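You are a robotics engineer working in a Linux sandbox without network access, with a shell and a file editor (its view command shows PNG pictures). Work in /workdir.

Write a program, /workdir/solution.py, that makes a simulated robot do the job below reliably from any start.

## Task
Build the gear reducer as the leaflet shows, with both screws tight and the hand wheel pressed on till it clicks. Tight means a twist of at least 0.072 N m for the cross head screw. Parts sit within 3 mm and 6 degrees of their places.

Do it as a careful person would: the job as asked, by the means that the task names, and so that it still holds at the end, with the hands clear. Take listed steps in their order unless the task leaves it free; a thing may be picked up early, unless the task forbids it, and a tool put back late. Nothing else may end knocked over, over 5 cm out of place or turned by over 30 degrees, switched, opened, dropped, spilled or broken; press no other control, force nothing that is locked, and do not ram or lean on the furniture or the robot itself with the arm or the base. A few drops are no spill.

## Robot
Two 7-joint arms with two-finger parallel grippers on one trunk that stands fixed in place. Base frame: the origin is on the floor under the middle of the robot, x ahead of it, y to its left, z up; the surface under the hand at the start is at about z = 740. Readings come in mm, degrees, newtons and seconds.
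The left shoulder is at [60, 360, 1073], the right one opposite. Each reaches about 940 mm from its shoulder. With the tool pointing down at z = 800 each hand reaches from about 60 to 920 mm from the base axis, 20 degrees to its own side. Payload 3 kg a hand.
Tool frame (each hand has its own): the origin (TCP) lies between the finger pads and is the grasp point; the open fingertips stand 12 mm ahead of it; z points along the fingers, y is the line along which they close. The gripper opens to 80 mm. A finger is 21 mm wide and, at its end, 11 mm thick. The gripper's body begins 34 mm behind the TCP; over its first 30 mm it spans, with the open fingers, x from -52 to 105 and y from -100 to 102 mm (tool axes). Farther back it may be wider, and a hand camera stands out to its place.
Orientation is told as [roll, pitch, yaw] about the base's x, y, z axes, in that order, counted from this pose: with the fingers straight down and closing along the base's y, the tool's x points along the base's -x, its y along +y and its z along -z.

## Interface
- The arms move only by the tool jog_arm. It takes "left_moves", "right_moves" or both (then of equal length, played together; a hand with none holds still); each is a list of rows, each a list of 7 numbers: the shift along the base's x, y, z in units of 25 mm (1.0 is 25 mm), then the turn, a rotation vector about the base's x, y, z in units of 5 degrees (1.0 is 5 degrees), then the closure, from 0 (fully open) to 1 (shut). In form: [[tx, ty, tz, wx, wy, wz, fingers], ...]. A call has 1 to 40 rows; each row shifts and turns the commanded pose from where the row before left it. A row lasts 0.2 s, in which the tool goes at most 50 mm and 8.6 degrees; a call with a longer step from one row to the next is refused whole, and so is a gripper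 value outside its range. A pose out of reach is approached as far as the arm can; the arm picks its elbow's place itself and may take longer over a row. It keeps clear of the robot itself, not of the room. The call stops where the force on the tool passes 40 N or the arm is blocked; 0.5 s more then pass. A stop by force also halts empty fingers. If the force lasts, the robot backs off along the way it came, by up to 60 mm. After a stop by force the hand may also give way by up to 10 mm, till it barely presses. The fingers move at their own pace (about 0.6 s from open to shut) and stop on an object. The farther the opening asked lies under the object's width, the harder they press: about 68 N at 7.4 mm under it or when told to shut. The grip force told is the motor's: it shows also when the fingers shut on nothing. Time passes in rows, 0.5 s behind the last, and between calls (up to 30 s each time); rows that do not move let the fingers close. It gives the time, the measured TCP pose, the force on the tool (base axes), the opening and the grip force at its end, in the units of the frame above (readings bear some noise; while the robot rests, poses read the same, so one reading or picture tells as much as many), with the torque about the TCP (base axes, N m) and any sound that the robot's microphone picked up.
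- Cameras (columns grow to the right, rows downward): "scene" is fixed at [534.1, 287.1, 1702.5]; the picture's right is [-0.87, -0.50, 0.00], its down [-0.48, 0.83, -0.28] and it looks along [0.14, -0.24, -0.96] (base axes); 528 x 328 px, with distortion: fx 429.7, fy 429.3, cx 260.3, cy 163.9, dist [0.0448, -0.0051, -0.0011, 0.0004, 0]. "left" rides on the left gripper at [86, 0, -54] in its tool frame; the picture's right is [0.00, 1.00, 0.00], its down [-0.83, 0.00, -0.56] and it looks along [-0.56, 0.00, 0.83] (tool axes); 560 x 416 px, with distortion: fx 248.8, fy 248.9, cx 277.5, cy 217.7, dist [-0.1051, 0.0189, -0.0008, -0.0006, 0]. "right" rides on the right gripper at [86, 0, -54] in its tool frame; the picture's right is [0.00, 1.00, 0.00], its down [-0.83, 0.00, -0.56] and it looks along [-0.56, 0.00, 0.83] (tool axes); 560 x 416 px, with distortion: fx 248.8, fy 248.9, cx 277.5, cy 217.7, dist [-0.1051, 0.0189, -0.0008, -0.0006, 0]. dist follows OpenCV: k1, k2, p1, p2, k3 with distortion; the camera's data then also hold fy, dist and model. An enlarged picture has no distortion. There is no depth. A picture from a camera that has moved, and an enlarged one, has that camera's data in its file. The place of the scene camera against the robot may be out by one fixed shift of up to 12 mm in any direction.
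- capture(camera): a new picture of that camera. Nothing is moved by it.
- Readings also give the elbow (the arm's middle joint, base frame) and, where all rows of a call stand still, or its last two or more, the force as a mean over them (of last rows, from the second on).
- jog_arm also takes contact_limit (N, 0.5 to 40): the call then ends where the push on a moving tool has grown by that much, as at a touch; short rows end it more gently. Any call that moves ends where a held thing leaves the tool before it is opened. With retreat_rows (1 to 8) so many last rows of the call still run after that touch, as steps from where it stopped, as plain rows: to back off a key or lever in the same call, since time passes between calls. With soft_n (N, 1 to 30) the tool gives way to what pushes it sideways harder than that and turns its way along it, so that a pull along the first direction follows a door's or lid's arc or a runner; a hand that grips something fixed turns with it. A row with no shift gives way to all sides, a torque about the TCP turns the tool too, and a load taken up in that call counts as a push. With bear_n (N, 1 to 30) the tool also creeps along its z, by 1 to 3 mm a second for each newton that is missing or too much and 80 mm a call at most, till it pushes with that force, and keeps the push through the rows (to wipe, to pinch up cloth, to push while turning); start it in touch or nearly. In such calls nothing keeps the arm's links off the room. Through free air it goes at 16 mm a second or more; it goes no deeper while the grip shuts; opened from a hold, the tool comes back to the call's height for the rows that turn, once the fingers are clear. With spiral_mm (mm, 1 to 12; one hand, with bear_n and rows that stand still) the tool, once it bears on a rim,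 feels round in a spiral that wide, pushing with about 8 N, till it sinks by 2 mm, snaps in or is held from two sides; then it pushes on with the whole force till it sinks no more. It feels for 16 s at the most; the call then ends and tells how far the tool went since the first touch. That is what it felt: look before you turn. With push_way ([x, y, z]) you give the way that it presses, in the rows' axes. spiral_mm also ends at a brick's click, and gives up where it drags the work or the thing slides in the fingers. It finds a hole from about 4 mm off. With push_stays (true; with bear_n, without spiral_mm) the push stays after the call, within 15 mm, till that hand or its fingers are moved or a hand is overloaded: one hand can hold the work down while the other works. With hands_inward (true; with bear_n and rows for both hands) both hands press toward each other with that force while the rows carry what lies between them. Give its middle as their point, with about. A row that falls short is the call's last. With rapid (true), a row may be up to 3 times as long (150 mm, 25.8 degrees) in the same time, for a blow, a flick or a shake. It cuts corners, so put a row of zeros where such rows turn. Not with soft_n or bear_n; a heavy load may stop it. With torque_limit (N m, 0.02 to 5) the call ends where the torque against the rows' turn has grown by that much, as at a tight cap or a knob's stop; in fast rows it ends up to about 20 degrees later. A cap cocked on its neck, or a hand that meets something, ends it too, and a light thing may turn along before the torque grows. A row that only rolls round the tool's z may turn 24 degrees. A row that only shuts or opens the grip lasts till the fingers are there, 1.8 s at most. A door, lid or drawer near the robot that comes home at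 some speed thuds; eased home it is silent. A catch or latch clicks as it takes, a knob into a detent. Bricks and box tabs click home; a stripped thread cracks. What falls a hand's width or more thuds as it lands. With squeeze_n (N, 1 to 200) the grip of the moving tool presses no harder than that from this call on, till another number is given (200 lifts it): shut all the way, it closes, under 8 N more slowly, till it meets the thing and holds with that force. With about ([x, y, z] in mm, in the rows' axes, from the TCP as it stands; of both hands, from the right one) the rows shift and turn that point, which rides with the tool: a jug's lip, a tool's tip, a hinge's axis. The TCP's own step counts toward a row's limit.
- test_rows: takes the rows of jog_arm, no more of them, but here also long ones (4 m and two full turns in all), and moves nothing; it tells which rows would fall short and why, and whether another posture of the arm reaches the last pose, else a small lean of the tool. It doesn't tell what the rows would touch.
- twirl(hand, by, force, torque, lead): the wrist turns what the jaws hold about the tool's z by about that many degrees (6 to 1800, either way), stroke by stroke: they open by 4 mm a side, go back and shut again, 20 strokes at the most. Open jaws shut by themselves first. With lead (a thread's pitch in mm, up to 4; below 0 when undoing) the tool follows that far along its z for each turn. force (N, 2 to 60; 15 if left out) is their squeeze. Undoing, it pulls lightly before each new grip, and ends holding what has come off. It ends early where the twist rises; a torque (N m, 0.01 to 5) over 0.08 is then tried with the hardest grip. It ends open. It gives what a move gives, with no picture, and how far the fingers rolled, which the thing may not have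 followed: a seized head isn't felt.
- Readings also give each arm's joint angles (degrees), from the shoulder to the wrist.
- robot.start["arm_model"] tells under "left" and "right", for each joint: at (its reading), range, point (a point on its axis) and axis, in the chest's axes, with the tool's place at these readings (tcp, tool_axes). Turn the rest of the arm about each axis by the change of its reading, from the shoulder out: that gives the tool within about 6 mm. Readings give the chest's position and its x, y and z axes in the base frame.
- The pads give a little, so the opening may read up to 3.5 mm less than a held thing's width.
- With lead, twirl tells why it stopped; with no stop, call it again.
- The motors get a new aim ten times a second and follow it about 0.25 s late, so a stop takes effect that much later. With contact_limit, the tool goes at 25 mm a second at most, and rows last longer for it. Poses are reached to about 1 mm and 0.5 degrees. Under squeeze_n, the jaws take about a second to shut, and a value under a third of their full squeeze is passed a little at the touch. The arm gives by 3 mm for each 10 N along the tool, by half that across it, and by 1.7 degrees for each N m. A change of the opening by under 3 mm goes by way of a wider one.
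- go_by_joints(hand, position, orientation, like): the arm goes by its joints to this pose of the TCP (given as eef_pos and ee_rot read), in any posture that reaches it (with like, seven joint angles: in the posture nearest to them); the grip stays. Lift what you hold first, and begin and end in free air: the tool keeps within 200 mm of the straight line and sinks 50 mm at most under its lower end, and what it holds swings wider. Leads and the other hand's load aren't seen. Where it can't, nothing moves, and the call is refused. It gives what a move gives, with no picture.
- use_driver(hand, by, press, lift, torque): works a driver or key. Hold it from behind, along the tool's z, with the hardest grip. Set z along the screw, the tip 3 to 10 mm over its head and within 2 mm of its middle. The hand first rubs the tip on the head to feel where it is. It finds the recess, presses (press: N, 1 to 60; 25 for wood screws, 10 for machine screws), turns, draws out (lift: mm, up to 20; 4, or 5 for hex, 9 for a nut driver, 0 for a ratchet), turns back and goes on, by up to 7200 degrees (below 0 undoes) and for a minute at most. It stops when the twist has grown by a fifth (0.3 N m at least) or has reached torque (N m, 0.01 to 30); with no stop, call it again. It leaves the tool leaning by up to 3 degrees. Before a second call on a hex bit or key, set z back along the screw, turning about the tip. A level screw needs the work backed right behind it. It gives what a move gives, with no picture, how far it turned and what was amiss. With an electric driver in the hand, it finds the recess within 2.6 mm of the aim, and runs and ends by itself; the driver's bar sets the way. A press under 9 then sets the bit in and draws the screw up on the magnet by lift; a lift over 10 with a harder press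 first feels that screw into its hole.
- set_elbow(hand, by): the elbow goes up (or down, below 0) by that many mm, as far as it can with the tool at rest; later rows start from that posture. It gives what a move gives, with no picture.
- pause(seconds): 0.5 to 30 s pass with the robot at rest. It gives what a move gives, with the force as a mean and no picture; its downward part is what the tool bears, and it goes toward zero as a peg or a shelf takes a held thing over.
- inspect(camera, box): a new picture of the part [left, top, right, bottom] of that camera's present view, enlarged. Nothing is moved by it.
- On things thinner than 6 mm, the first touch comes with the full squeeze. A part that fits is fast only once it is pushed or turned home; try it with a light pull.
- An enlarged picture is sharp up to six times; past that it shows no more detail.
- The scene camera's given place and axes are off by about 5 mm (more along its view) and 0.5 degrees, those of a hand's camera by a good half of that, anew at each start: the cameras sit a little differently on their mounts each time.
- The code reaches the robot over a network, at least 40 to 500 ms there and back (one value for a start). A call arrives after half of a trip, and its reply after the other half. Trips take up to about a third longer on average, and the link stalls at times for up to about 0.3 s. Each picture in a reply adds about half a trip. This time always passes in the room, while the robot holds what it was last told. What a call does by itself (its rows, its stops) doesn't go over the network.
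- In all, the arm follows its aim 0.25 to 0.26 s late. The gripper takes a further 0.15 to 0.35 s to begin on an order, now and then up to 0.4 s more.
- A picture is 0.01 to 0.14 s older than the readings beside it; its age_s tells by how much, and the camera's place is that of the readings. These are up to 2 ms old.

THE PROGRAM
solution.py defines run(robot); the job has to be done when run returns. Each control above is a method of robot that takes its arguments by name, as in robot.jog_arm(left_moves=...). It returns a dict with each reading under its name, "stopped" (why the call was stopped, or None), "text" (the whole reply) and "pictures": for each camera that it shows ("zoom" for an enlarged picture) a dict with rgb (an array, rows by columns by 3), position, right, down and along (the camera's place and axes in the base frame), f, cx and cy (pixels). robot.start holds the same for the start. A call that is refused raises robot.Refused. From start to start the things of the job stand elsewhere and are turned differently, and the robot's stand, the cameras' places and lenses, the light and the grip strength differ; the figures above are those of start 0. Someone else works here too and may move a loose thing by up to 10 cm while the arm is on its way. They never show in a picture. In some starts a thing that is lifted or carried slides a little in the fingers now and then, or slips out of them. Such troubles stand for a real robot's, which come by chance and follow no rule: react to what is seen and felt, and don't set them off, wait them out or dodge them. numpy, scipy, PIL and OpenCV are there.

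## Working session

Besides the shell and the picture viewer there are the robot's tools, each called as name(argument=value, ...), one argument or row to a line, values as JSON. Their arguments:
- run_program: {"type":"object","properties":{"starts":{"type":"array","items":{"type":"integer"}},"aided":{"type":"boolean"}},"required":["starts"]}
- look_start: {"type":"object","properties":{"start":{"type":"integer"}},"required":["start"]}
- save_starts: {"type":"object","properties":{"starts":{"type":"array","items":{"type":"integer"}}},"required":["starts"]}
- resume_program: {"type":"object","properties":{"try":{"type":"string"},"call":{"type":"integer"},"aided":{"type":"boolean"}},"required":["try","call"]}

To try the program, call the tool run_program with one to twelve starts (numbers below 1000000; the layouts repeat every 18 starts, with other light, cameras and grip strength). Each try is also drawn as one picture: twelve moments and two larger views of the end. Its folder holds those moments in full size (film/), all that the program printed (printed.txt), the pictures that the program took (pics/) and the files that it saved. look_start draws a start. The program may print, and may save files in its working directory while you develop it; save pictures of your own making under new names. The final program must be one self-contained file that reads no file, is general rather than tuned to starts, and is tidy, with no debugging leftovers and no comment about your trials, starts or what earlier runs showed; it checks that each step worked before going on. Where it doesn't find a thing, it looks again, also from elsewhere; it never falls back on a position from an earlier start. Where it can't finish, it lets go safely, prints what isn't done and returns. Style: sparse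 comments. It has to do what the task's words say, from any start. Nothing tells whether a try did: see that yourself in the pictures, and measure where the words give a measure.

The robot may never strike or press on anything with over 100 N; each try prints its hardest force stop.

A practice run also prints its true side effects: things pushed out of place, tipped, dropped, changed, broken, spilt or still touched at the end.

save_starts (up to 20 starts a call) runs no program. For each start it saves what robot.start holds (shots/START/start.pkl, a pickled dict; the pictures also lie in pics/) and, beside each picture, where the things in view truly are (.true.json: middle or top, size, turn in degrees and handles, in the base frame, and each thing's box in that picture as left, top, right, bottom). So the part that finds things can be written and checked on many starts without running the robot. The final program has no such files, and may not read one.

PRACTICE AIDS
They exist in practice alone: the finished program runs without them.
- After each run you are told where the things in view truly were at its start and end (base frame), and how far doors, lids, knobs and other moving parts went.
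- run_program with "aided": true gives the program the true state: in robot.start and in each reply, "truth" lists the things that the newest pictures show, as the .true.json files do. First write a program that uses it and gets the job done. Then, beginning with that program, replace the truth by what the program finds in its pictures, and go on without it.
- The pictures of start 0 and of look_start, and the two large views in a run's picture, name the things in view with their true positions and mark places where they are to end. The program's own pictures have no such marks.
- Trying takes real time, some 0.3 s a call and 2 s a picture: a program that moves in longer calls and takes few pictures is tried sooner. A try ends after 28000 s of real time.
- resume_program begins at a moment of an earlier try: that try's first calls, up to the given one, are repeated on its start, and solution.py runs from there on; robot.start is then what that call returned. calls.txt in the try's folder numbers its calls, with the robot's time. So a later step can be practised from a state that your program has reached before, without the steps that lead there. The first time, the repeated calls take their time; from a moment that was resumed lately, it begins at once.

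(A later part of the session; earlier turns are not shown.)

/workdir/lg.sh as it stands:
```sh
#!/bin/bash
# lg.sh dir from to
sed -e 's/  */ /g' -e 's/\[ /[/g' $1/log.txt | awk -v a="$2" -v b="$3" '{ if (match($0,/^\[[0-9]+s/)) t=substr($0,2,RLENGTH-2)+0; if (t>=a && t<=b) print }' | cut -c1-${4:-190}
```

```bash
cd /workdir && cat src/f_job.py; cat t13.py; cat sv.py; ls runs | tail -30
```

```text
# ---------------------------------------------------------------- the job

ANY_TURN = range(0, 360, 10)
HEX_TURNS = range(0, 360, 60)
SCREW_TORQUE = 0.13
STROKE = 240


class Seat:
    """Where a part belongs on the base, the ways it may be turned, how far it travels once it has entered,
    the gear that it has to mesh with, and how much of the way it may slide by itself."""

    def __init__(self, local, turns, entry, mesh=None, drop=0.0):
        self.local, self.turns, self.entry, self.mesh, self.drop = local, turns, entry, mesh, drop


class Job:
    def __init__(self, robot):
        self.robot = robot
        self.cell = Cell(robot)
        self.eyes = Eyes(self.cell)
        self.base = self.cell.base

    def steps(self):
        cell = self.cell
        shafts = [*cell.every(INPUT_SHAFT), *cell.every(SHORT_SHAFT)]
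        (double,), (pinion,), (output,) = map(cell.every, (DOUBLE_GEAR, PINION, OUTPUT_GEAR))
        yield "finding the parts", self.prepare
        for part in (*cell.every(SPACER), double, pinion, output, *cell.every(BRIDGE), *cell.every(WHEEL)):
            yield f"making room for the {part.kind.name}", lambda: self.persist(lambda attempt: self.make_room(part))
        for x, bush in zip(AXLES, cell.every(BUSH)):
            yield "a bush", lambda: self.build_in(bush, Seat(frame([x, 0, PLATE - 9]), ANY_TURN, 9))
        for x, shaft in zip(AXLES, shafts):
            yield f"the {shaft.kind.name}", lambda: self.build_in(
                shaft, Seat(frame([x, 0, FLANGE_TOP - 12]), ANY_TURN, 12))
        yield "the spacer", lambda: self.build_in(
            *cell.every(SPACER), Seat(frame([AXLES[2], 0, FLANGE_TOP]), ANY_TURN, 48, drop=3))
        yield "the double gear", lambda: self.build_in(double, Seat(raised(shafts[1].local, 12), HEX_TURNS, 48))
        yield "the pinion", lambda: self.build_in(
            pinion, Seat(raised(shafts[0].local, 12), HEX_TURNS, 66, (double, (26, 0.5), (14, 0))))
        yield "the output gear", lambda: self.build_in(
            output, Seat(raised(shafts[2].local, 25.5), HEX_TURNS, 35, (double, (14, 0), (26, 0.5))))
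        yield "the bridge", lambda: self.build_in(*cell.every(BRIDGE), Seat(frame([0, 0, POST_TOP]), [0], 29))
        for x, screw in zip(POSTS, cell.every(SCREW)):
            yield "a screw", lambda: self.build_in(screw, Seat(frame([x, 0, POST_TOP - 1]), ANY_TURN, 9))
        first, second = cell.every(SCREW)
        yield "starting a screw", lambda: self.persist(lambda attempt: self.start_screw(first))
        for screw in (second, first):
            yield "tightening a screw", lambda: self.persist(lambda attempt: self.tighten(screw))
        yield "the hand wheel", lambda: self.build_in(
            *cell.every(WHEEL), Seat(raised(frame([AXLES[0], 0, FLANGE_TOP - 12]), 64), ANY_TURN, 14))

    def prepare(self):
        for arm in self.cell.arms:
            arm.open_to(48)
            if not arm.calibrate():
                arm.go(frame([600, 300 * arm.side, 1000], tool_turn(0, 10)))
                arm.calibrate()
        self.eyes.survey(list(self.cell.parts), least=3)

    def persist(self, action, attempts=8):
        """Repeats an action after each mishap, from the state in which that left things."""
        for attempt in range(attempts):
            try:
                return action(attempt)
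            except (Trouble, self.robot.Refused) as trouble:
                if attempt == attempts - 1:
                    raise
                print(f"Trying again: {trouble}.")
                for arm in self.cell.arms:
                    if arm.part is not None and not arm.loaded:
                        arm.part = None

    def build_in(self, part, seat):
        def action(attempt):
            arm = self.cell.holding(part)
            needed = [self.base] if arm else [self.base, part]
            if not all(thing.known for thing in needed):
                self.eyes.survey(needed)
            arm = arm or self.fetch(part, seat)
            local = self.insert(arm, seat, attempt)
            self.let_go(arm, local, self.base)
            lift = self.eyes.lift_of(arm, part, seat.entry)
            show_truth(self.cell, "reducer base", *[n for n, k in NAMES.items() if k is part.kind], last=part)
            if lift is None:
                part.forget()
                raise Trouble(f"the {part.kind.name} is not seen in its place")
            if lift > 2.5:
                part.local = raised(part.local, lift)
                raise Trouble(f"the {part.kind.name} stands too high")

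        self.persist(action)

    def make_room(self, part):
        """Shifts the part now if the gear train, once it stands, would bar the hand from it."""
        cell = self.cell
        if cell.holding(part):
            return self.shift(part)
        if not (part.known and self.base.known):
            self.eyes.survey([part, self.base])
        train = [(INPUT_SHAFT, 0, 0), (SHORT_SHAFT, 1, 0), (SHORT_SHAFT, 2, 0), (DOUBLE_GEAR, 1, 12), (OUTPUT_GEAR, 2, 25)]
        extra = np.concatenate([carry(self.base.pose @ frame([AXLES[axle], 0, FLANGE_TOP - 12 + z]), kind.cloud)
                                for kind, axle, z in train])
        if not part.handy and cell.plan(part, extra=extra)[0] > 18:
            self.shift(part)

    def shift(self, part):
        def effort(arm):
            cost, _, hold, grip = self.cell.plan(part, arms=[arm])
            return cost if hold is None else cost + self.cell.landing(arm, part, hold, grip)[0]

        self.set_down(self.cell.holding(part) or self.pick(part, arms=[min(self.cell.arms, key=effort)]))

    def fetch(self, part, seat):
        """Takes the part up; till a hold suits both ends of its way, it is set down handier and more upright."""
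        for _ in range(5):
            goal = raised(self.base.pose @ seat.local, seat.drop)
            at_best = part.handy and (lean_of(part.pose) < 20 or 0 not in part.kind.rests)
            if self.cell.plan(part, goal, seat.turns)[0] < (np.inf if at_best else 25):
                return self.pick(part, goal, seat.turns)
            self.shift(part)
        raise Trouble(f"no hold brings the {part.kind.name} to its place")

    def pick(self, part, goal=None, turns=(), arms=None):
        cell, kind = self.cell, part.kind
        plan = cell.plan(part, goal, turns, arms)
        if plan[1] is None:
            raise Trouble(f"there is no way to take the {kind.name}")
        for closely in (True, False):
            cost, arm, hold, grip = plan
            arm.closure = 1 - (grip.width + 12) / 80
            cell.travel(arm, raised(part.pose @ hold, 45))
            if closely:
                self.eyes.locate(arm, part)
                again = cell.plan(part, goal, turns, [arm])
                if again[1] is None:
                    raise Trouble(f"the {kind.name} is not as handy as it seemed")
                plan = again
        tool = part.pose @ hold
        note("pick", kind.name, arm.name, cost, tool_heading(tool), tool_lean(tool), arm.spare_reach(tool), carry(inv(hold), grip.point), grip.point[2])
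        arm.go(raised(tool, 16), pace=20)
        if not arm.move(tool, pace=5, contact_limit=6):
            arm.move(raised(arm.pose, 30), pace=10)
            raise Trouble(f"the hand met something on its way to the {kind.name}")
        arm.shut(200)
        note("gripped", arm.opening, arm.reading("force"))
        if not -4.5 < arm.opening - grip.width < 3:
            arm.open_to(max(arm.opening, grip.width) + 8)
            arm.move(raised(arm.pose, 30), pace=10)
            raise Trouble(f"the fingers missed the {kind.name}")
        part.forget()
        arm.part, arm.hold, arm.grip, part.handy = part, hold, grip, False
        arm.go(raised(arm.pose, 22), pace=10)
        return arm

    def set_down(self, arm):
        part = arm.part
        self.eyes.in_hand(arm)
        cost, goal = self.cell.landing(arm, part, arm.hold, arm.grip)
        if goal is None:
            raise Trouble(f"there is no room to set the {part.kind.name} down")
        note("set down", cost, goal[:3, 3], lean_of(goal))
        self.cell.travel(arm, raised(goal @ arm.hold, 8))
        for _ in range(5):
            if arm.bear(3) > 1.5:
                break
        landed = arm.pose @ inv(arm.hold)
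        upright = lean_of(landed) < (30 if part.kind is BRIDGE else 10)
        self.let_go(arm, frame([*landed[:2, 3], TABLE], yaw_of(landed)) if upright else landed)
        if not upright:
            self.eyes.examine(arm, part)
        part.handy = True

    def let_go(self, arm, local, host=None):
        part = arm.part
        arm.open_to(arm.grip.width + 6)
        part.local, part.host, arm.part = local, host, None
        arm.move(raised(arm.pose, 6), raised(arm.pose, 45), pace=15)

    def insert(self, arm, seat, attempt):
        """Brings the held part home; gives its pose on the base."""
        cell, eyes, base, kind = self.cell, self.eyes, self.base, arm.part.kind
        choices = [seat.local @ frame(turn=turn) for turn in seat.turns]
        costs = cell.awkwardness(arm, arm.part, arm.hold, arm.grip, [raised(base.pose @ local, seat.drop) for local in choices])
        if costs.min() == np.inf:
            self.set_down(arm)
            raise Trouble(f"the {kind.name} can't be brought home with this hold")
        local = choices[np.argmin(costs)]
        # The bridge would hide the base from straight over it.
        aside = frame([0, 50 * (kind is BRIDGE), 0])
        cell.travel(arm, raised(base.pose @ aside @ local @ arm.hold, seat.entry + 10))
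        if not eyes.in_hand(arm):
            self.set_down(arm)
            raise Trouble(f"the {kind.name} does not sit in the fingers as it should")
        eyes.sight(arm, local[:3, 3] + min(seat.entry, 20) * UP)
        if seat.mesh:
            eyes.gauge(arm, seat.mesh[0])
        goal = shifted(base.pose @ local @ arm.hold, [*polar(0.8 * (attempt > 1), 137 * attempt), 0])
        if kind is BRIDGE:
            arm.go(raised(goal, seat.entry + 10), pace=15)
        arm.go(raised(goal, seat.entry + 1.5), pace=4)
        if seat.mesh and self.sink(arm, goal, 16):
            swung = local @ frame(turn=self.mesh_swing(local, *seat.mesh))
            arm.move(arm.pose @ inv(local @ arm.hold) @ swung @ arm.hold, pace=4)
        if not self.sink(arm, raised(goal, seat.drop), rim=seat.entry - seat.drop) or (kind is WHEEL and not self.click(arm)):
            arm.move(raised(arm.pose, 8), pace=4)
            raise Trouble(f"the {kind.name} did not go home")
        landed = inv(base.pose) @ arm.pose @ inv(arm.hold)
        return frame(local[:3, 3], yaw_of(local if kind is BRIDGE else landed))

    @staticmethod
    def mesh_swing(local, mate, mate_teeth, own_teeth):
        """How far a gear has to turn so that its teeth stand over the gaps of its mate."""
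        way = np.degrees(np.arctan2(*(local - mate.local)[1::-1, 3]))
        shares = [(heading - yaw_of(pose)) * count / 360 - phase for heading, pose, (count, phase)
                  in ((way, mate.local, mate_teeth), (way + 180, local, own_teeth))]
        return wrap(sum(shares) - 0.5, 1) * 360 / own_teeth[0]

    def sink(self, arm, goal, stop=0.0, rim=np.inf):
        """Lets the part slide down under a light push, to its seat or to that height over it."""
        def short():
            return arm.pose[2, 3] - goal[2, 3] - stop

        def glide():
            if stop:
                arm.move(raised(arm.pose, -short()), pace=4, contact_limit=6, soft_n=1)
            return stop and short() < 2

        if glide():
            return True
        for push, wiggle in ((5, 0), (6, 70), (10, 70)):
            for _ in range(6):
                felt = arm.bear(push, 8 if stop else 8 + int(max(0, short()) / 3), wiggle / max(arm.part.kind.radius, 14))
                note("bear", push, difference(arm.pose, goal), arm.reading("force"))
                if felt > 0.6 * push or (stop and short() < 10):
                    break
            if push == 5 and short() > rim - 3:
                arm.bear(8, spiral=3)
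                note("spiral", difference(arm.pose, goal), arm.reading("force"))
                continue
            if short() < 2.2 or (felt < 0.6 * push and glide()):
                break
        if push > 6:
            arm.bear(2, 5)
        return short() < 2.5

    def click(self, arm):
        arm.heard = ""
        for push in (14, 22, 32):
            arm.bear(push)
            note("press", push, arm.heard, arm.reading("force"))
            if arm.heard:
                break
        arm.bear(2)
        return bool(arm.heard)

    def start_screw(self, screw):
        """Turns a screw part of the way in, so that it holds the bridge but does not clamp it yet."""
        if self.turn_screw(screw, 4)[1] > 2.2:
            raise Trouble("the screw does not take its thread")

    def tighten(self, screw):
        tight, lift = self.turn_screw(screw, 10)
        if not tight or lift > 1.2:
            raise Trouble("the screw is not tight")

    def turn_screw(self, screw, strokes):
        """Turns a screw with the fingers; tells whether it took the torque, and how high it still stands."""
        cell, base = self.cell, self.base
        if not base.known:
            self.eyes.survey([base])
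        screw.local = frame([screw.local[0, 3], 0, POST_TOP - 4])
        head = screw.local @ frame(12 * UP)
        arm = max(cell.arms, key=lambda arm: min(arm.spare_reach(frame(screw.middle, DOWNWARD)), 60) + arm.pose[0, 3] / 100)

        def tool(gap):
            place = raised(base.pose @ head, 12 + gap)
            return frame(place[:3, 3], tool_turn(arm.bearing(place) - 45 * arm.side + STROKE / 2))

        arm.closure = 1 - 15 / 80
        cell.travel(arm, tool(30))
        self.eyes.sight(arm, head[:3, 3], [screw])
        arm.go(tool(8), pace=10)
        stops = 0
        try:
            for _ in range(strokes):
                arm.roll(-wrap(yaw_of(inv(tool(0)) @ arm.pose) - STROKE / 2) - STROKE / 2, 22)
                arm.move(tool(1.2), pace=2, contact_limit=4)
                arm.shut(35)
                start = arm.pose
                if not 5 < arm.opening < 11 or norm(arm.reading("force")) > 15:
                    raise Trouble("the fingers have no proper hold of the screw")
                arm.move(raised(arm.pose, -0.5))
                arm.roll(STROKE, 4 if stops else 8, torque_limit=SCREW_TORQUE)
                note("stroke", arm.opening, difference(arm.pose, start), difference(arm.measured(), tool(0))[:3], arm.reading("torque"), arm.reading("force"))
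                stops = stops + 1 if "torque" in (arm.reply["stopped"] or "") else 0
                arm.open_to(15)
                if stops == 2:
                    break
        finally:
            arm.open_to(15)
            arm.move(raised(arm.pose, 6), raised(arm.pose, 35), pace=15)
        lift = self.eyes.lift_of(arm, screw, 6)
        show_truth(self.cell, "reducer base", "cross head screw", last=screw)
        if lift is None:
            raise Trouble("the screw is not seen in its place")
        return stops == 2, lift

    def finish(self):
        """Sets down whatever is held, and takes both hands away from the work."""
        for arm in self.cell.arms:
            for action in (lambda: arm.loaded and self.set_down(arm),
                           lambda: self.cell.park(arm)):
                try:
                    action()
                except (Trouble, self.robot.Refused) as trouble:
                    print(f"While clearing away: {trouble}.")


def run(robot):
    job = Job(robot)
    steps = job.steps()
    for name, step in steps:
        note("=====", name)
        try:
            step()
        except (Trouble, robot.Refused) as trouble:
            print(f"Stopped: {trouble}. Not done: {', '.join([name, *[name for name, _ in steps]])}.")
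            break
    else:
        print("The reducer is built.")
    job.finish()
from sv import *
import solution as M
from solution import *
import time
class FA:
    loaded=False; part=None
    def __init__(s,vd): s.v=mkview(M,vd); s.pose=vd['tool']; s.opening=vd['opening']
    def look(s,*a): return s.v
class R: start=pickle.load(open('/workdir/shots/0/start.pkl','rb')); Refused=KeyError
def setup(d,ks=None):
    job=Job(R); c=job.cell
    for t in d['truth']:
        K=NAMES.get(t['name']); P=frame([*t['centre'][:2],t['foot_top_z'][0]],t['yaw'])
        if K is INPUT_SHAFT: c.holder.local=P@frame([86,0,-4])
        if K is BRIDGE: c.parts.append(Part(REST,raised(P,-14)))
        for p in c.every(K):
            if p.local is None: p.local=P; break
    for k in range(len(d['views'])): job.eyes.chart(Overview(FA(d['views'][k])))
    return job
def rp(hold): return Rotation.from_matrix(hold[:3,:3]@DOWNWARD).as_euler("xyz",degrees=True)[:2].round()
def dry(job):
    c=job.cell; out=[]
    def pick(part,goal=None,turns=(),arms=None):
        cost,arm,hold,grip=c.plan(part,goal,turns,arms)
        if arm is None: raise Trouble(part.kind.name+' NONE')
        if cost>12 or goal is None: out.append(f'{"" if goal is not None else "SHIFT "}{part.kind.name} {cost:.0f}{arm.name[0]} rp{rp(hold)} pad{carry(inv(hold),grip.point)[[0,2]].round(1)} sp{arm.spare_reach(part.pose@hold):.0f}')
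        arm.pose=part.pose@hold; part.forget(); arm.part,arm.hold,arm.grip=part,hold,grip
        return arm
    def set_down(arm):
        k,g=c.landing(arm,arm.part,arm.hold,arm.grip); out.append(f'->{k:.0f} {g[:2,3].round()} t{lean_of(g):.0f}')
        arm.part.local=frame([*g[:2,3],TABLE],yaw_of(g)); arm.part.handy=True; arm.part=None
    def build_in(part,seat):
        arm=job.fetch(part,seat); arm.part=None
        part.host,part.local=c.base,seat.local
    job.pick=pick; job.set_down=set_down
    job.build_in=build_in; job.persist=lambda a:a(0); job.turn_screw=lambda s,n:(True,0); job.prepare=lambda:0
    try:
        for n,st in job.steps(): st()
    except Trouble as t: out.append('!!!! '+str(t))
    return out
if __name__=='__main__':
  M.note=lambda *a,**k:0
  for s,d in surveys():
    job=setup(d); t0=time.time()
    out=dry(job)
    M._print(s,s%18,f'{time.time()-t0:.0f}s','; '.join(out))
import pickle,glob,numpy as np,cv2,sys
sys.path.insert(0,'/workdir')
np.set_printoptions(precision=2,suppress=True,linewidth=180)
def mkview(M,d):
    return M.View(dict(f=d['f'],cx=d['centre'][0],cy=d['centre'][1],rgb=d['rgb']),d['pose'])
def surveys():
    for f in sorted(glob.glob('/workdir/runs/024_*/survey.pkl')):
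        d=pickle.load(open(f,'rb')); t={}
        for x in d['truth']: t[(x['name'],round(x['centre'][0]),round(x['centre'][1]))]=x
        d['truth']=list(t.values()); yield int(f.split('start')[1].split('/')[0]),d
def grid(ims,n):
    h=max(i.shape[0] for i in ims); w=max(i.shape[1] for i in ims)
    g=np.zeros(((len(ims)+n-1)//n*h,n*w,3),np.uint8)
    for k,i in enumerate(ims):
        r,c=divmod(k,n); g[r*h:r*h+i.shape[0],c*w:c*w+i.shape[1]]=i
    return g
def save(f,im): cv2.imwrite('/workdir/pics/'+f,np.ascontiguousarray(im[:,:,::-1]))
026_start3
026_start4
026_start5
026_start6
026_start7
026_start8
026_start9
027_start0
027_start14
027_start2
027_start3
027_start4
027_start5
027_start8
027_start9
028_start0
028_start5
028_start6
029_start1
029_start11
029_start13
029_start14
029_start15
029_start17
029_start2
029_start3
029_start4
029_start7
029_start8
029_start9
```

View /workdir/start0/pics/000_scene.png

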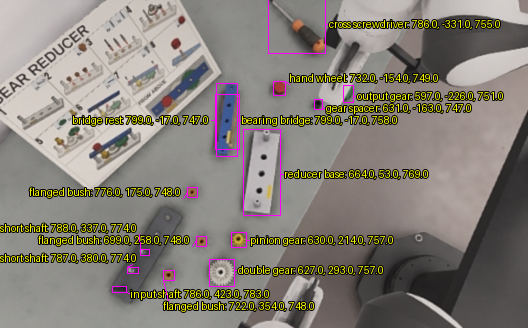

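```bash
cd /workdir && ./lg.sh runs/029_start14 760 1000 170 | head -90; ls runs/029_start14 | head -20 | tr '\n' ' '
```

```text
[767s #240] n075 locate bridge 0.65 0.88 [0.46 -0.05 0.63 -0.07 -0.04 -0.13]
[769s #241] pick bridge right 11.24 122.95 [-0.07 -0.04 0. ] 223.94 [54. 0. 9.5] 4.00
[774s #244] gripped 25.00 [-0.9 0.3 2.9]
[776s #246] n076 in hand bridge 0.52 0.93 [1.21 0.36 -0.1 -0.15 0.16 0.47]
[776s #246] set down 7.19 [660. -384. 740.] 0.00
[796s #256] n077 locate bridge 0.66 0.88 [-0.38 -0.95 0.45 -0.17 -0.1 0.35]
[798s #257] pick bridge right 11.35 123.18 [-0.17 -0.1 0. ] 222.79 [54. 0. 9.5] 4.00
[804s #260] gripped 25.30 [0.9 0.5 0.9]
[806s #262] n078 in hand bridge 0.55 0.89 [-1.47 -0.51 -0.58 -0.83 -0.33 -0.47]
[806s #262] set down 9.63 [659.79 -384.04 742.34] 3.00
[820s #270] n079 locate bridge 0.65 0.88 [-0.3 -0.43 1.23 -0.18 -0.09 -0.03]
[822s #271] pick bridge right 11.30 122.83 [-0.18 -0.09 0. ] 223.41 [54. 0. 9.5] 4.00
[828s #274] gripped 25.30 [0.3 1.6 0.2]
[830s #276] n080 in hand bridge 0.53 0.91 [-1.22 -0.2 1.25 -0.15 -0.11 -0.13]
[830s #276] set down 7.25 [660. -384. 740.] 0.00
[840s #282] n081 locate bridge 0.65 0.88 [-1.12 0.68 0.93 -0.02 0.01 0.14]
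[842s #283] pick bridge right 11.23 122.77 [-0.02 0.01 0. ] 224.30 [54. 0. 9.5] 4.00
[848s #286] gripped 25.20 [-0.2 1.6 0.4]
[849s #288] n082 in hand bridge 0.56 0.91 [0.67 -0.06 -0.69 -0.52 0.3 0.02]
[849s #288] set down 8.97 [659.9 -384.19 742.91] 3.00
!!!!! Trying again: no hold brings the bridge to its place.
[860s #294] n083 locate bridge 0.66 0.88 [-0.41 0.62 0.31 -0.11 -0.07 -0.17]
[862s #295] pick bridge right 11.36 122.61 [-0.11 -0.07 0. ] 221.74 [54. 0. 9.5] 4.00
[867s #298] gripped 25.20 [-0.3 0. -0.1]
[869s #300] n084 in hand bridge 0.58 0.89 [-0.58 -0.1 -0.25 0.23 -0.29 -0.01]
[869s #300] set down 8.66 [660.02 -383.79 744.1 ] 3.00
[881s #307] n085 locate bridge 0.67 0.88 [-0.29 -1.03 0.56 -0.34 -0.18 0.15]
[883s #308] pick bridge right 11.36 123.16 [-0.33 -0.18 0. ] 222.33 [54. 0. 9.5] 4.00
[888s #311] gripped 25.30 [1.7 -0.7 0.2]
[890s #313] n086 in hand bridge 0.57 0.91 [0.13 -0.16 0.71 0.03 0.23 -0.09]
[890s #313] set down 7.18 [660. -384. 740.] 0.00
[900s #319] n087 locate bridge 0.63 0.88 [0.04 -0.78 1.59 -0.17 -0.1 0.1 ]
[902s #320] pick bridge right 11.29 123.09 [-0.17 -0.1 0. ] 223.89 [54. 0. 9.5] 4.00
[908s #323] gripped 24.80 [0.8 0.5 0.3]
[910s #325] n088 in hand bridge 0.56 0.93 [-0.53 -0.4 0.23 -0.15 -0.04 -0.35]
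[910s #325] set down 7.27 [660. -384. 740.] 0.00
[920s #331] n089 locate bridge 0.63 0.89 [-0.66 1.47 1.37 0.02 0.01 -0.18]
[922s #332] pick bridge right 11.23 122.57 [0.02 0.01 0. ] 224.34 [54. 0. 9.5] 4.00
[927s #335] gripped 25.10 [-0.7 -0.7 1.1]
[929s #337] n090 in hand bridge 0.58 0.92 [-0.13 -0.37 -0.23 -0.02 0.5 -0.3 ]
[929s #337] set down 7.29 [660. -384. 740.] 0.00
[939s #343] n091 locate bridge 0.63 0.88 [0.17 0.11 1.42 -0.12 -0.08 -0.29]
[941s #344] pick bridge right 11.27 122.62 [-0.12 -0.08 0. ] 224.73 [54. 0. 9.5] 4.00
[947s #347] gripped 25.40 [0.3 0.1 -0.1]
[948s #349] n092 in hand bridge 0.58 0.90 [0.36 -0.16 0.35 -0.03 0.19 -0.06]
[948s #349] set down 7.19 [660. -384. 740.] 0.00
!!!!! Trying again: no hold brings the bridge to its place.
[963s #357] n093 locate bridge 0.67 0.88 [-0.25 0.51 0.13 -0.1 -0.06 0.05]
[964s #358] pick bridge right 11.33 122.41 [-0.1 -0.06 0. ] 223.93 [54. 0. 9.5] 4.00
[970s #361] gripped 25.20 [-1. 0.4 -0.6]
[972s #363] n094 in hand bridge 0.52 0.89 [-0.01 0.24 -1.22 0.18 -0. 0.37]
!!!!! Trying again: there is no room to set the bridge down.
 <jog_arm #364> right hand out of reach, approached as far as the arm can: row 21 (row 21: the arm is stretched; short by 7.0 mm and 0.0 degrees)
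 <jog_arm #365> right hand out of reach, approached as far as the arm can: row 1 (row 1: the arm is stretched; short by 8.0 mm and 0.0 degrees)
!!!!! Trying again: the right hand did not get where it was sent.
 <jog_arm #366> right hand out of reach, approached as far as the arm can: row 1 (row 1: the arm is stretched; short by 6.0 mm and 0.0 degrees)
[981s #367] n095 in hand bridge 0.59 0.92 [-0.03 0. 0.14 -0.32 -0.09 -0. ]
[981s #368] n096 base 0.33 0.68 [0.8 2.97 -2.78 -0.27 0.13 -0.27]
calls.txt film film.png log.txt n000.jpg n001.jpg n002.jpg n003.jpg n004.jpg n005.jpg n006.jpg n007.jpg n008.jpg n009.jpg n010.jpg n011.jpg n012.jpg n013.jpg n014.jpg n015.jpg 
```

```bash
cd /workdir && ./lg.sh runs/029_start14 0 60 150 | grep -E "identify|=====|pick|set down" | cut -c1-150; ./lg.sh runs/029_start14 640 770 170 | head -50; ./lg.sh runs/029_start14 980 1100 170 | head -40
```

```text
[0s #0] ===== finding the parts
[10s #8] n000 identify base 0.69 0.88 [688.47 64.71 739.6 ] -57.34
[10s #9] n001 identify holder 0.39 0.86 [854.64 264.47 738.78] -119.49
[10s #10] n002 identify bridge 0.61 0.92 [852.09 18.34 753.67] -102.57
[10s #11] n003 identify output gear 0.39 0.90 [626.39 -214.8 738. ] 51.56
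[10s #12] n004 identify pinion 0.44 0.80 [575.37 175.46 740.23] 114.48
[10s #13] n005 identify hand wheel 0.63 0.83 [705.48 -139.04 738.9 ] 0.11
[10s #14] n006 identify spacer 0.61 0.85 [694.18 -94.72 737.87] 0.75
[10s #15] n007 identify bush 0.63 0.92 [711.76 270.39 740.73] 0.12
[10s #16] n008 identify bush 0.63 0.92 [701.91 225.23 740.22] 0.26
[10s #17] n009 identify bush 0.25 0.19 [707.2 -335.98 739.09] 0.06
[10s #18] n010 identify bush 0.27 0.10 [783.28 -309.69 740.2 ] -0.00
[60s #21] n011 identify bush 0.29 0.16 [787.79 -314.67 740.4 ] -0.03
[60s #22] n012 identify bush 0.29 0.19 [707.79 -331.58 739.97] 0.01
[641s #203] bear 5 [-0.26 0.09 1.53 -0.09 -0.21 -10.12] [0.7 -0.3 3. ]
[643s #204] bear 5 [-0.36 0.19 1.53 -0.09 -0.21 -10.12] [-0.5 -0.5 6.1]
[647s #207] n065 base 0.39 0.63 [-0.87 -0.86 1.87 -0.42 0.4 -0.37]
[647s #207] n066 lift pinion 0.42 0.80 0.00 [0.21 0.26 0.06 0.04 -0.25 0.1 ]
 truth reducer base [690.0, 62.0, 769.0] foot/top [740.0, 799.0] yaw -57.0 tilt 0
 truth pinion gear [666.0, 101.0, 779.0] foot/top [762.0, 797.0] yaw -57.0 tilt 0
[647s #207] ===== the output gear
[671s #210] n067 locate output gear 0.47 0.89 [-0.93 -0.28 1.1 -0.03 0.06 69.11]
[686s #211] pick output gear right 5.32 90.68 [-0.06 0.03 0. ] 212.94 [0. 0. 7.] 17.00
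[691s #214] gripped 16.80 [-0.1 0.3 0.3]
[697s #217] n068 in hand output gear 0.49 0.86 [1.15 -0.01 1.68 -0.27 -0.12 -0.18]
[697s #218] n069 base 0.47 0.69 [0.41 0.62 -2.05 0.31 0.09 0.38]
[697s #219] n070 gauge double gear 0.38 0.88 [-0.62 0.93 0.97 0.18 0.1 -1.67]
[722s #223] bear 5 [0.87 0.37 1.2 0.02 -0.03 0.72] [0.1 0.6 4.5]
[726s #226] n071 base 0.42 0.66 [-0.12 0.89 3.14 0.23 -0.01 -0.09]
[726s #226] n072 lift output gear 0.33 0.87 0.00 [0.32 -0.28 -1.45 -0.18 -0.19 -0. ]
 truth reducer base [690.0, 62.0, 769.0] foot/top [740.0, 799.0] yaw -57.0 tilt 0
 truth output gear [709.0, 32.0, 786.0] foot/top [775.0, 797.0] yaw -56.0 tilt 0
[726s #226] ===== the bridge
[747s #228] n073 locate bridge 0.64 0.86 [-0.4 -1.43 0.9 -0.1 -0.04 0.46]
[749s #229] pick bridge right 11.33 122.82 [-0.1 -0.04 0. ] 223.81 [54. 0. 9.5] 4.00
[755s #232] gripped 25.20 [0.1 0.6 -0.4]
[756s #234] n074 in hand bridge 0.53 0.90 [0.05 -0.43 -1.62 0.02 0.1 -0.38]
[756s #234] set down 8.62 [660.14 -384.16 744.74] 3.00
[767s #240] n075 locate bridge 0.65 0.88 [0.46 -0.05 0.63 -0.07 -0.04 -0.13]
[769s #241] pick bridge right 11.24 122.95 [-0.07 -0.04 0. ] 223.94 [54. 0. 9.5] 4.00
[981s #367] n095 in hand bridge 0.59 0.92 [-0.03 0. 0.14 -0.32 -0.09 -0. ]
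[981s #368] n096 base 0.33 0.68 [0.8 2.97 -2.78 -0.27 0.13 -0.27]
[1006s #371] bear 5 [-1.41 -0.47 7.7 -1.96 -1.21 -0.19] [-0.3 -0.7 3. ]
[1008s #372] bear 5 [-0.71 0.53 5.6 -2.13 -1.32 -0.19] [-0.5 -0.3 2.4]
[1011s #373] bear 5 [-1.61 -0.57 3.8 -2.22 -1.37 -0.19] [-0.4 -0.5 3.4]
[1014s #374] bear 6 [0.09 0.33 2.5 -2.36 -1.7 -0.39] [0. -1.3 5.1]
[1016s #375] bear 10 [0.89 -0.67 3.4 -1.86 -1.73 -0.48] [-0.4 0.1 9.3]
!!!!! Trying again: the bridge did not go home.
 <jog_arm #378> right hand out of reach, approached as far as the arm can: row 8 (row 8: the arm is stretched; short by 8.0 mm and 0.0 degrees)
 <jog_arm #379> right hand out of reach, approached as far as the arm can: row 1 (row 1: the arm is stretched; short by 12.0 mm and 0.0 degrees)
!!!!! Trying again: the right hand did not get where it was sent.
 <jog_arm #380> right hand out of reach, approached as far as the arm can: row 1 (row 1: the arm is stretched; short by 11.0 mm and 0.0 degrees)
 <jog_arm #381> right hand out of reach, approached as far as the arm can: row 1 (row 1: the arm is stretched; short by 10.0 mm and 0.0 degrees)
!!!!! Trying again: the right hand did not get where it was sent.
 <jog_arm #382> right hand out of reach, approached as far as the arm can: row 1 (row 1: the arm is stretched; short by 9.0 mm and 0.0 degrees)
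 <jog_arm #383> right hand out of reach, approached as far as the arm can: row 1 (row 1: the arm is stretched; short by 9.0 mm and 0.0 degrees)
!!!!! Stopped: the right hand did not get where it was sent. Not done: the bridge, a screw, a screw, starting a screw, tightening a screw, tightening a screw, the hand wh
[1026s #384] n097 in hand bridge 0.49 0.94 [-0.01 -0.24 -2.42 -0.02 2.6 -0.25]
[1026s #384] set down 12.83 [660.1 -184.18 744.73] 3.00
```

View /workdir/shots/14/pics/000_scene.png

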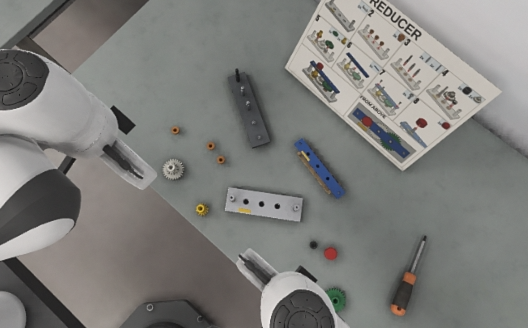

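```bash
cd /workdir && grep -H "SLIP" runs/*/printed.txt | cut -c1-140; echo; ./lg.sh runs/029_start3 880 1200 170 | grep -n -A22 "===== a screw" | tail -32
```

```text
runs/026_start14/printed.txt:[79s] SLIP bush [664.2, 102.3, 785.5]
runs/026_start2/printed.txt:[515s] SLIP bridge [699.1, -261.8, 810.6]
runs/026_start3/printed.txt:[78s] SLIP bush [695.5, 108.4, 784.9]
runs/026_start4/printed.txt:[192s] SLIP bush [720.2, 176.6, 847.3]
runs/026_start8/printed.txt:[561s] SLIP bridge [691.5, 53.7, 845.9]
runs/027_start14/printed.txt:[542s] SLIP double gear [620.9, 410.3, 868.1]
runs/027_start2/printed.txt:[345s] SLIP pinion [662.7, 240.7, 814.3]
runs/027_start3/printed.txt:[330s] SLIP short shaft [822.7, 350.3, 815.1]
runs/027_start8/printed.txt:[252s] SLIP bridge [782.5, -26.7, 787.8]
runs/027_start9/printed.txt:[176s] SLIP spacer [685.9, -145.5, 804.9]
runs/029_start15/printed.txt:[153s] SLIP bush [729.0, 168.2, 843.8]
runs/029_start17/printed.txt:[392s] SLIP spacer [718.8, 35.6, 850.3]
runs/029_start4/printed.txt:[652s] SLIP output gear [692.5, -19.2, 855.7]
```

```bash
cd /workdir && for s in 1 7 17; do echo "--- $s"; ./lg.sh runs/029_start$s 0 3000 170 | grep -E "identify (base|bridge|holder)|!!!!!|pick bridge" | head -12; done; cat runs/029_start17/printed.txt | tail -3 | cut -c1-200
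```

```text
--- 1
[12s #8] n000 identify base 0.65 0.88 [706.66 22.08 739.3 ] -78.41
[12s #9] n001 identify holder 0.38 0.78 [861.88 308.09 738.24] -67.48
[12s #10] n002 identify bridge 0.60 0.91 [860.92 37.86 752.7 ] -102.68
[114s #26] pick bridge left 39.23 -102.76 [-5.41 -23.16 0. ] 7.78 [-18. -0. 9.5] 4.00
!!!!! Trying again: the fingers missed the bridge.
!!!!! Trying again: the bridge is not where it was.
[141s #38] n013 identify bridge 0.61 0.93 [898.83 27.24 739.89] -102.51
!!!!! Trying again: there is no way to take the bridge.
!!!!! Trying again: there is no way to take the bridge.
!!!!! Trying again: there is no way to take the bridge.
!!!!! Trying again: there is no way to take the bridge.
!!!!! Trying again: there is no way to take the bridge.
--- 7
[10s #8] n000 identify base 0.67 0.88 [719.82 31.03 740.02] -108.61
[10s #9] n001 identify bridge 0.62 0.92 [864.06 62.81 753.34] -84.94
[53s #25] n012 identify holder 0.35 0.65 [851.84 309.66 740.63] -72.27
[113s #30] pick bridge left 29.96 -86.44 [-6.12 -21.56 0. ] 9.00 [0. -0. 9.5] 4.00
!!!!! Trying again: the hand met something on its way to the bridge.
[122s #36] pick bridge left 30.68 -86.21 [-5.6 -21.52 0. ] 7.95 [0. -0. 9.5] 4.00
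!!!!! Trying again: the hand met something on its way to the bridge.
[131s #42] pick bridge left 30.62 -86.53 [-5.85 -21.45 0. ] 8.67 [0. -0. 9.5] 4.00
!!!!! Trying again: the hand met something on its way to the bridge.
[140s #48] pick bridge left 30.11 -86.53 [-5.86 -21.49 0. ] 8.55 [0. -0. 9.5] 4.00
!!!!! Trying again: the fingers missed the bridge.
!!!!! Trying again: the bridge is not where it was.
--- 17
[11s #8] n000 identify base 0.67 0.89 [701.53 73.72 741.29] -62.90
[11s #9] n001 identify bridge 0.67 0.93 [820.36 23.77 755.45] -92.44
[60s #22] n009 identify holder 0.34 0.67 [818.37 307.07 741.45] -86.36
[109s #26] pick bridge left 18.72 -92.86 [-8.18 -8.65 0. ] 10.68 [-17.82 0. 6.51] 4.00
!!!!! Trying again: the spacer slipped out of the fingers.
!!!!! Trying again: the spacer is nowhere to be seen.
!!!!! Trying again: the spacer is nowhere to be seen.
!!!!! Trying again: the spacer is nowhere to be seen.
!!!!! Trying again: the spacer is nowhere to be seen.
!!!!! Trying again: the spacer is nowhere to be seen.
!!!!! Trying again: the spacer is nowhere to be seen.
!!!!! Stopped: the spacer is nowhere to be seen. Not done: the spacer, the double gear, the pinion, the output gear, the bridge, a screw, a screw, starting a screw, tight
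[694s] Trying again: the spacer is nowhere to be seen.
[757s] Trying again: the spacer is nowhere to be seen.
[817s] Stopped: the spacer is nowhere to be seen. Not done: the spacer, the double gear, the pinion, the output gear, the bridge, a screw, a screw, starting a screw, tightening a screw, tightening a s
```

```bash
cd /workdir && ./lg.sh runs/029_start3 0 3000 170 | grep -A30 "===== a screw" | tail -34
```

```text
[761s #242] n076 lift screw 0.44 0.88 0.00 [-0.67 -0.15 0.06 1.21 -2.53 -0.28]
 truth reducer base [696.0, 63.0, 769.0] foot/top [740.0, 799.0] yaw -87.0 tilt 0
 truth cross head screw [693.0, 143.0, 806.0] foot/top [798.0, 815.0] yaw -110.0 tilt 3
[761s #242] ===== a screw
[781s #244] n077 locate screw 0.51 0.88 [-0.19 -1.28 -0.07 0.14 0.01 -0. ]
[783s #245] pick screw left 2.74 -84.23 [0.14 0.01 0. ] 38.74 [0. 0. 9.5] 14.00
[788s #248] gripped 7.60 [0. 0.4 0.3]
[794s #251] n078 in hand screw 0.25 0.91 [-0.22 0.04 -0.72 -6.67 -0.14 -0.03]
[794s #252] n079 base 0.57 0.82 [1. 0.51 -1.46 0.32 0.03 -0.1 ]
[803s #254] bear 5 [-0.15 0.57 -0.7 0.01 -0.5 0.43] [0. 1.7 4.9]
[806s #257] n080 base 0.42 0.64 [-1.31 0.12 2.33 0.32 1.84 1.19]
[806s #257] n081 lift screw 0.04 0.19 1.50 [0.19 -0.07 1.15 0.37 0.2 -0.39]
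 truth reducer base [695.0, 63.0, 769.0] foot/top [740.0, 799.0] yaw -88.0 tilt 0
 truth cross head screw [703.0, -10.0, 810.0] foot/top [802.0, 818.0] yaw -149.0 tilt 74
!!!!! Trying again: the screw is not seen in its place.
[826s #263] blob screw 0.55 [730.51 -369.67] 156.52
[826s #264] n082 identify screw 0.08 0.16 [730.78 -374.54 739.87] 0.00
[826s #264] blob screw 0.78 [703.62 -358.07] 163.26
[826s #265] n083 identify screw 0.08 0.12 [708.89 -352.05 739.96] 0.00
[866s #281] blob screw 0.90 [706.98 -361.51] 165.83
[866s #282] n084 identify screw -0.04 0.00 [703.48 -368.56 740.05] -0.00
!!!!! Trying again: the screw is nowhere to be seen.
[875s #287] blob screw 0.27 [729.49 -371.24] 163.24
[875s #288] n085 identify screw 0.08 0.21 [737.28 -379.89 739.84] 0.00
[875s #288] blob screw 0.41 [704.3 -361.07] 154.67
[875s #289] n086 identify screw 0.09 0.14 [704.87 -352.8 739.94] -0.00
[915s #305] blob screw 0.97 [705.67 -362.06] 158.39
[915s #306] n087 identify screw -0.04 0.00 [702.84 -369.81 740. ] -0.00
!!!!! Trying again: the screw is nowhere to be seen.
[923s #310] blob screw 0.52 [733.65 -372.56] 156.83
[923s #311] n088 identify screw 0.07 0.20 [739.63 -366.38 740.06] -0.00
[923s #311] blob screw 0.74 [706.6 -360.66] 156.43
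[923s #312] n089 identify screw 0.09 0.12 [709.07 -353.48 740.08] -0.00
[962s #328] blob screw 0.83 [701.79 -361.64] 165.68
```

```bash
cd /workdir && cat sheet.py; python3 sheet.py pics/s1.png 2 1.0 runs/029_start3/n077.jpg runs/029_start3/n078.jpg runs/029_start3/n079.jpg runs/029_start3/n081.jpg
```

```text
import sys, cv2, numpy as np
out=sys.argv[1]; ncol=int(sys.argv[2]); sc=float(sys.argv[3]); fs=sys.argv[4:]
ims=[cv2.imread(f) for f in fs]
ims=[cv2.resize(i,None,fx=sc,fy=sc,interpolation=cv2.INTER_CUBIC if sc>1 else cv2.INTER_AREA) for i in ims]
h=max(i.shape[0] for i in ims); w=max(i.shape[1] for i in ims)
nr=(len(ims)+ncol-1)//ncol
g=np.zeros((nr*h,ncol*w,3),np.uint8)
for k,i in enumerate(ims):
    r,c=divmod(k,ncol); g[r*h:r*h+i.shape[0],c*w:c*w+i.shape[1]]=i
    cv2.putText(g,fs[k].split('/')[-1][:-4],(c*w+3,r*h+12),0,0.4,(0,255,255),1)
cv2.imwrite(out,g)
```

View /workdir/pics/s1.png

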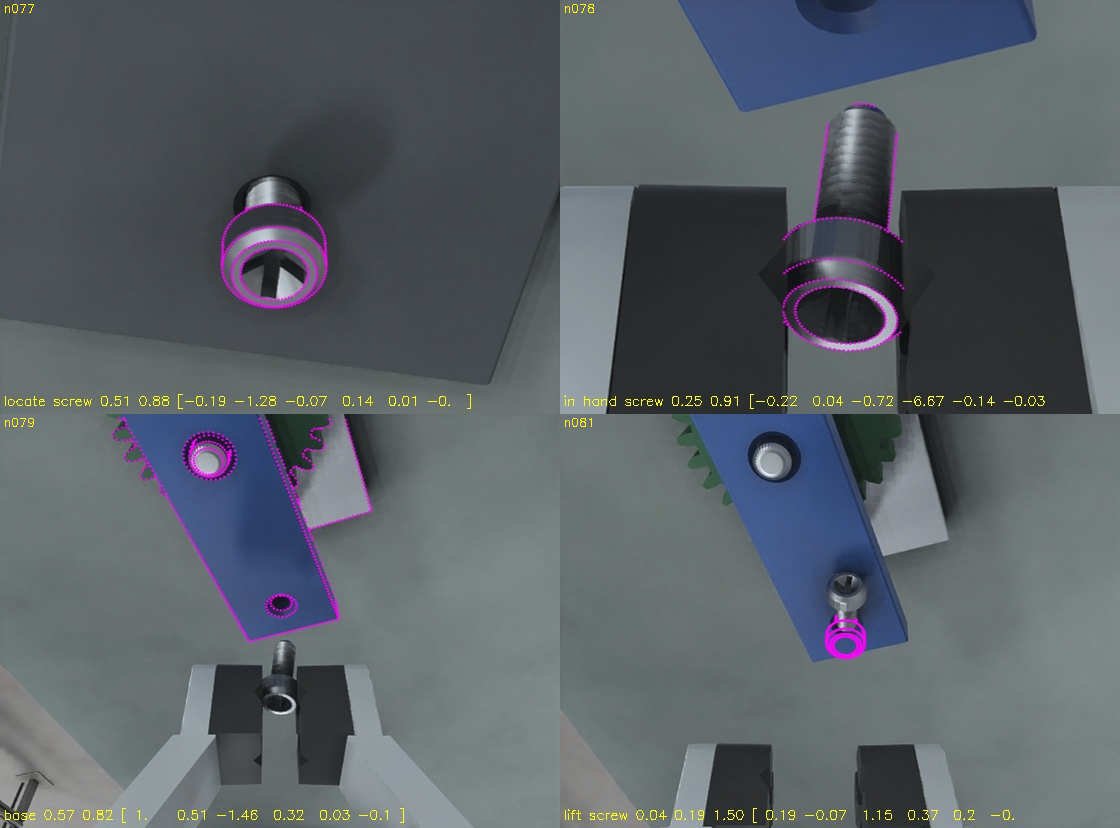

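```bash
cd /workdir && sed -n 250,260p runs/029_start3/calls.txt | cut -c1-420; ls runs/029_start3/film runs/029_start3/pics | head -30 | tr '\n' ' '; for s in 2 3 4 8 9 11 13 15; do ./lg.sh runs/029_start$s 0 3000 120 | grep -A9 "===== a screw" | grep -E "in hand|bear|gripped" | tr '\n' ';' | sed -e 's/\[[0-9]*s #[0-9]*\]//g' -e 's/n[0-9][0-9][0-9]//g'; echo; done
```

```text
250 793.5 s jog_arm
251 793.5 s inspect
252 794.3 s inspect
253 799.9 s jog_arm
254 802.7 s jog_arm
255 804.4 s jog_arm
256 806.2 s jog_arm
257 806.2 s inspect
258 813.6 s jog_arm
259 817.8 s jog_arm
260 821.9 s jog_arm
runs/029_start3/film: 00_0s.png 01_30s.png 02_103s.png 03_139s.png 04_202s.png 05_257s.png 06_359s.png 07_462s.png 08_656s.png 09_827s.png 10_1072s.png 11_1155s.png  runs/029_start3/pics: 000_left.json 000_left.png 000_right.json 000_right.png 000_scene.json 000_scene.png 002_zoom.json 002_zoom.png 004_zoom.json 004_zoom.png 008_right.json 008_right.png 009_zoom.json 009_zoom.png 010_zoom.json  gripped 7.50 [1. -0.3 -0.5];  in hand screw 0.17 0.97 [1.82 0.21 -0.47 9.01 -1.24 0.08]; bear 5 [-0.15 -0.66 1.18 -0.46 -0.12 -0.1 ] [1.3 -0.4 5.5]; gripped 7.30 [0.7 -0.4 -0.2];  in hand screw 0.36 0.91 [1.39 0.05 -0.32 -0.14 0.49 -0.01]; bear 5 [0.84 0.08 -0.6 -0.11 -0.23 0.04] [0.6 0.4 4.2];
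 gripped 7.30 [-0.2 0.1 0. ];  in hand screw 0.29 0.95 [0.05 0. -2.2 -3.87 -0.66 -0.02]; bear 5 [-0.01 -0.54 -1.39 -0.15 -0.38 0. ] [-1.3 0.9 6. ]; gripped 7.60 [0. 0.4 0.3];  in hand screw 0.25 0.91 [-0.22 0.04 -0.72 -6.67 -0.14 -0.03]; bear 5 [-0.15 0.57 -0.7 0.01 -0.5 0.43] [0. 1.7 4.9];
 gripped 7.40 [-0.1 0.1 0.9];  in hand screw 0.34 0.95 [0.67 0.05 -1.14 0.65 -0.23 0. ]; bear 5 [-2.08 -1.52 -3.2 -0.02 -0.05 0.12] [1.3 0.5 2.6]; bear 5 [-2.08 -1.52 -3.2 -0.02 -0.05 0.12] [-0.9 0.5 5.1]; gripped 7.70 [0.6 -0.4 0.2];  in hand screw 0.37 0.89 [2.48 0.04 -0.18 0.01 -0.18 0. ]; bear 5 [-0.65 -0.48 -1.28 0.08 0.19 0.02] [1. 0.4 3.4];
 gripped 7.40 [-1.2 -0.7 -0.4];  in hand screw 0.34 0.97 [0.08 0.09 -0.02 -0.11 -0.49 -0. ]; bear 5 [1.34 0.99 0.52 -0.25 0.08 0.24] [-2.6 1.5 6.7]; gripped 7.20 [0. -0.2 -0.3];  in hand screw 0.18 0.94 [-0.03 0.26 -0.21 8.86 -0.76 0.02]; bear 5 [-0.02 1.67 -0.31 -0.1 0.14 -0.18] [-1. -0.9 4.3];
 gripped 7.40 [0.3 0.1 -0.1];  in hand screw 0.19 0.59 [0.87 2.65 -1.27 7.87 1.52 -0.03]; bear 5 [0.06 -0.18 -1.82 -0.31 0.02 0.12] [-0.6 -1.1 3.2]; gripped 7.30 [0.3 1.5 0.4];  in hand screw 0.25 0.63 [0.44 2.63 -0.96 2.75 1.79 -0.04]; bear 5 [-1.13 1.45 -2.37 0.24 0.01 -0.15] [0.6 -0.8 5.3];
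 gripped 7.40 [-0.2 0.2 0.3];  in hand screw 0.44 0.95 [-0.43 0.03 -0.67 -0.04 -0.75 -0. ]; bear 5 [-0.5 -1.85 -1.2 0.07 -0.01 0.09] [0.3 0.5 4.2]; gripped 7.20 [-0.5 -0.2 1. ];  in hand screw 0.35 0.89 [0.29 0.04 -0.09 0.13 -0.37 -0. ]; bear 5 [-0.2 -0.19 -0.3 -0.3 0.03 0.01] [-2.3 1.3 6.3];
 gripped 7.20 [0.9 -0.5 0.3];  in hand screw 0.39 0.95 [-0.33 -0.01 0.41 -0.86 -1.46 0.11]; bear 5 [0.72 -0.57 -1.05 -0.18 0.16 0.03] [-1.5 0.5 4.9]; gripped 7.30 [0.4 0. 0.7];  in hand screw 0.41 0.95 [-2.27 0.03 -0.36 -0.29 -0.45 0.05]; bear 5 [-0.08 -0.36 -0.49 0.02 -0.46 -0.02] [0.2 0. 4.8];
 gripped 7.40 [0.2 0.1 0.2];  in hand screw 0.41 0.92 [0.22 0.06 -0.07 -0.64 -0.31 0.18]; bear 5 [1. 0.45 0.07 -0.16 -0.25 0.18] [0.3 1.5 5.7]; gripped 7.40 [-0.1 -1.2 0.2];  in hand screw 0.42 0.83 [0.07 0.1 -0.44 2.48 1.18 -1.07]; bear 5 [0.31 -1.28 -1.02 -0.37 0.06 -0.18] [0.6 -1.1 5.6];
```

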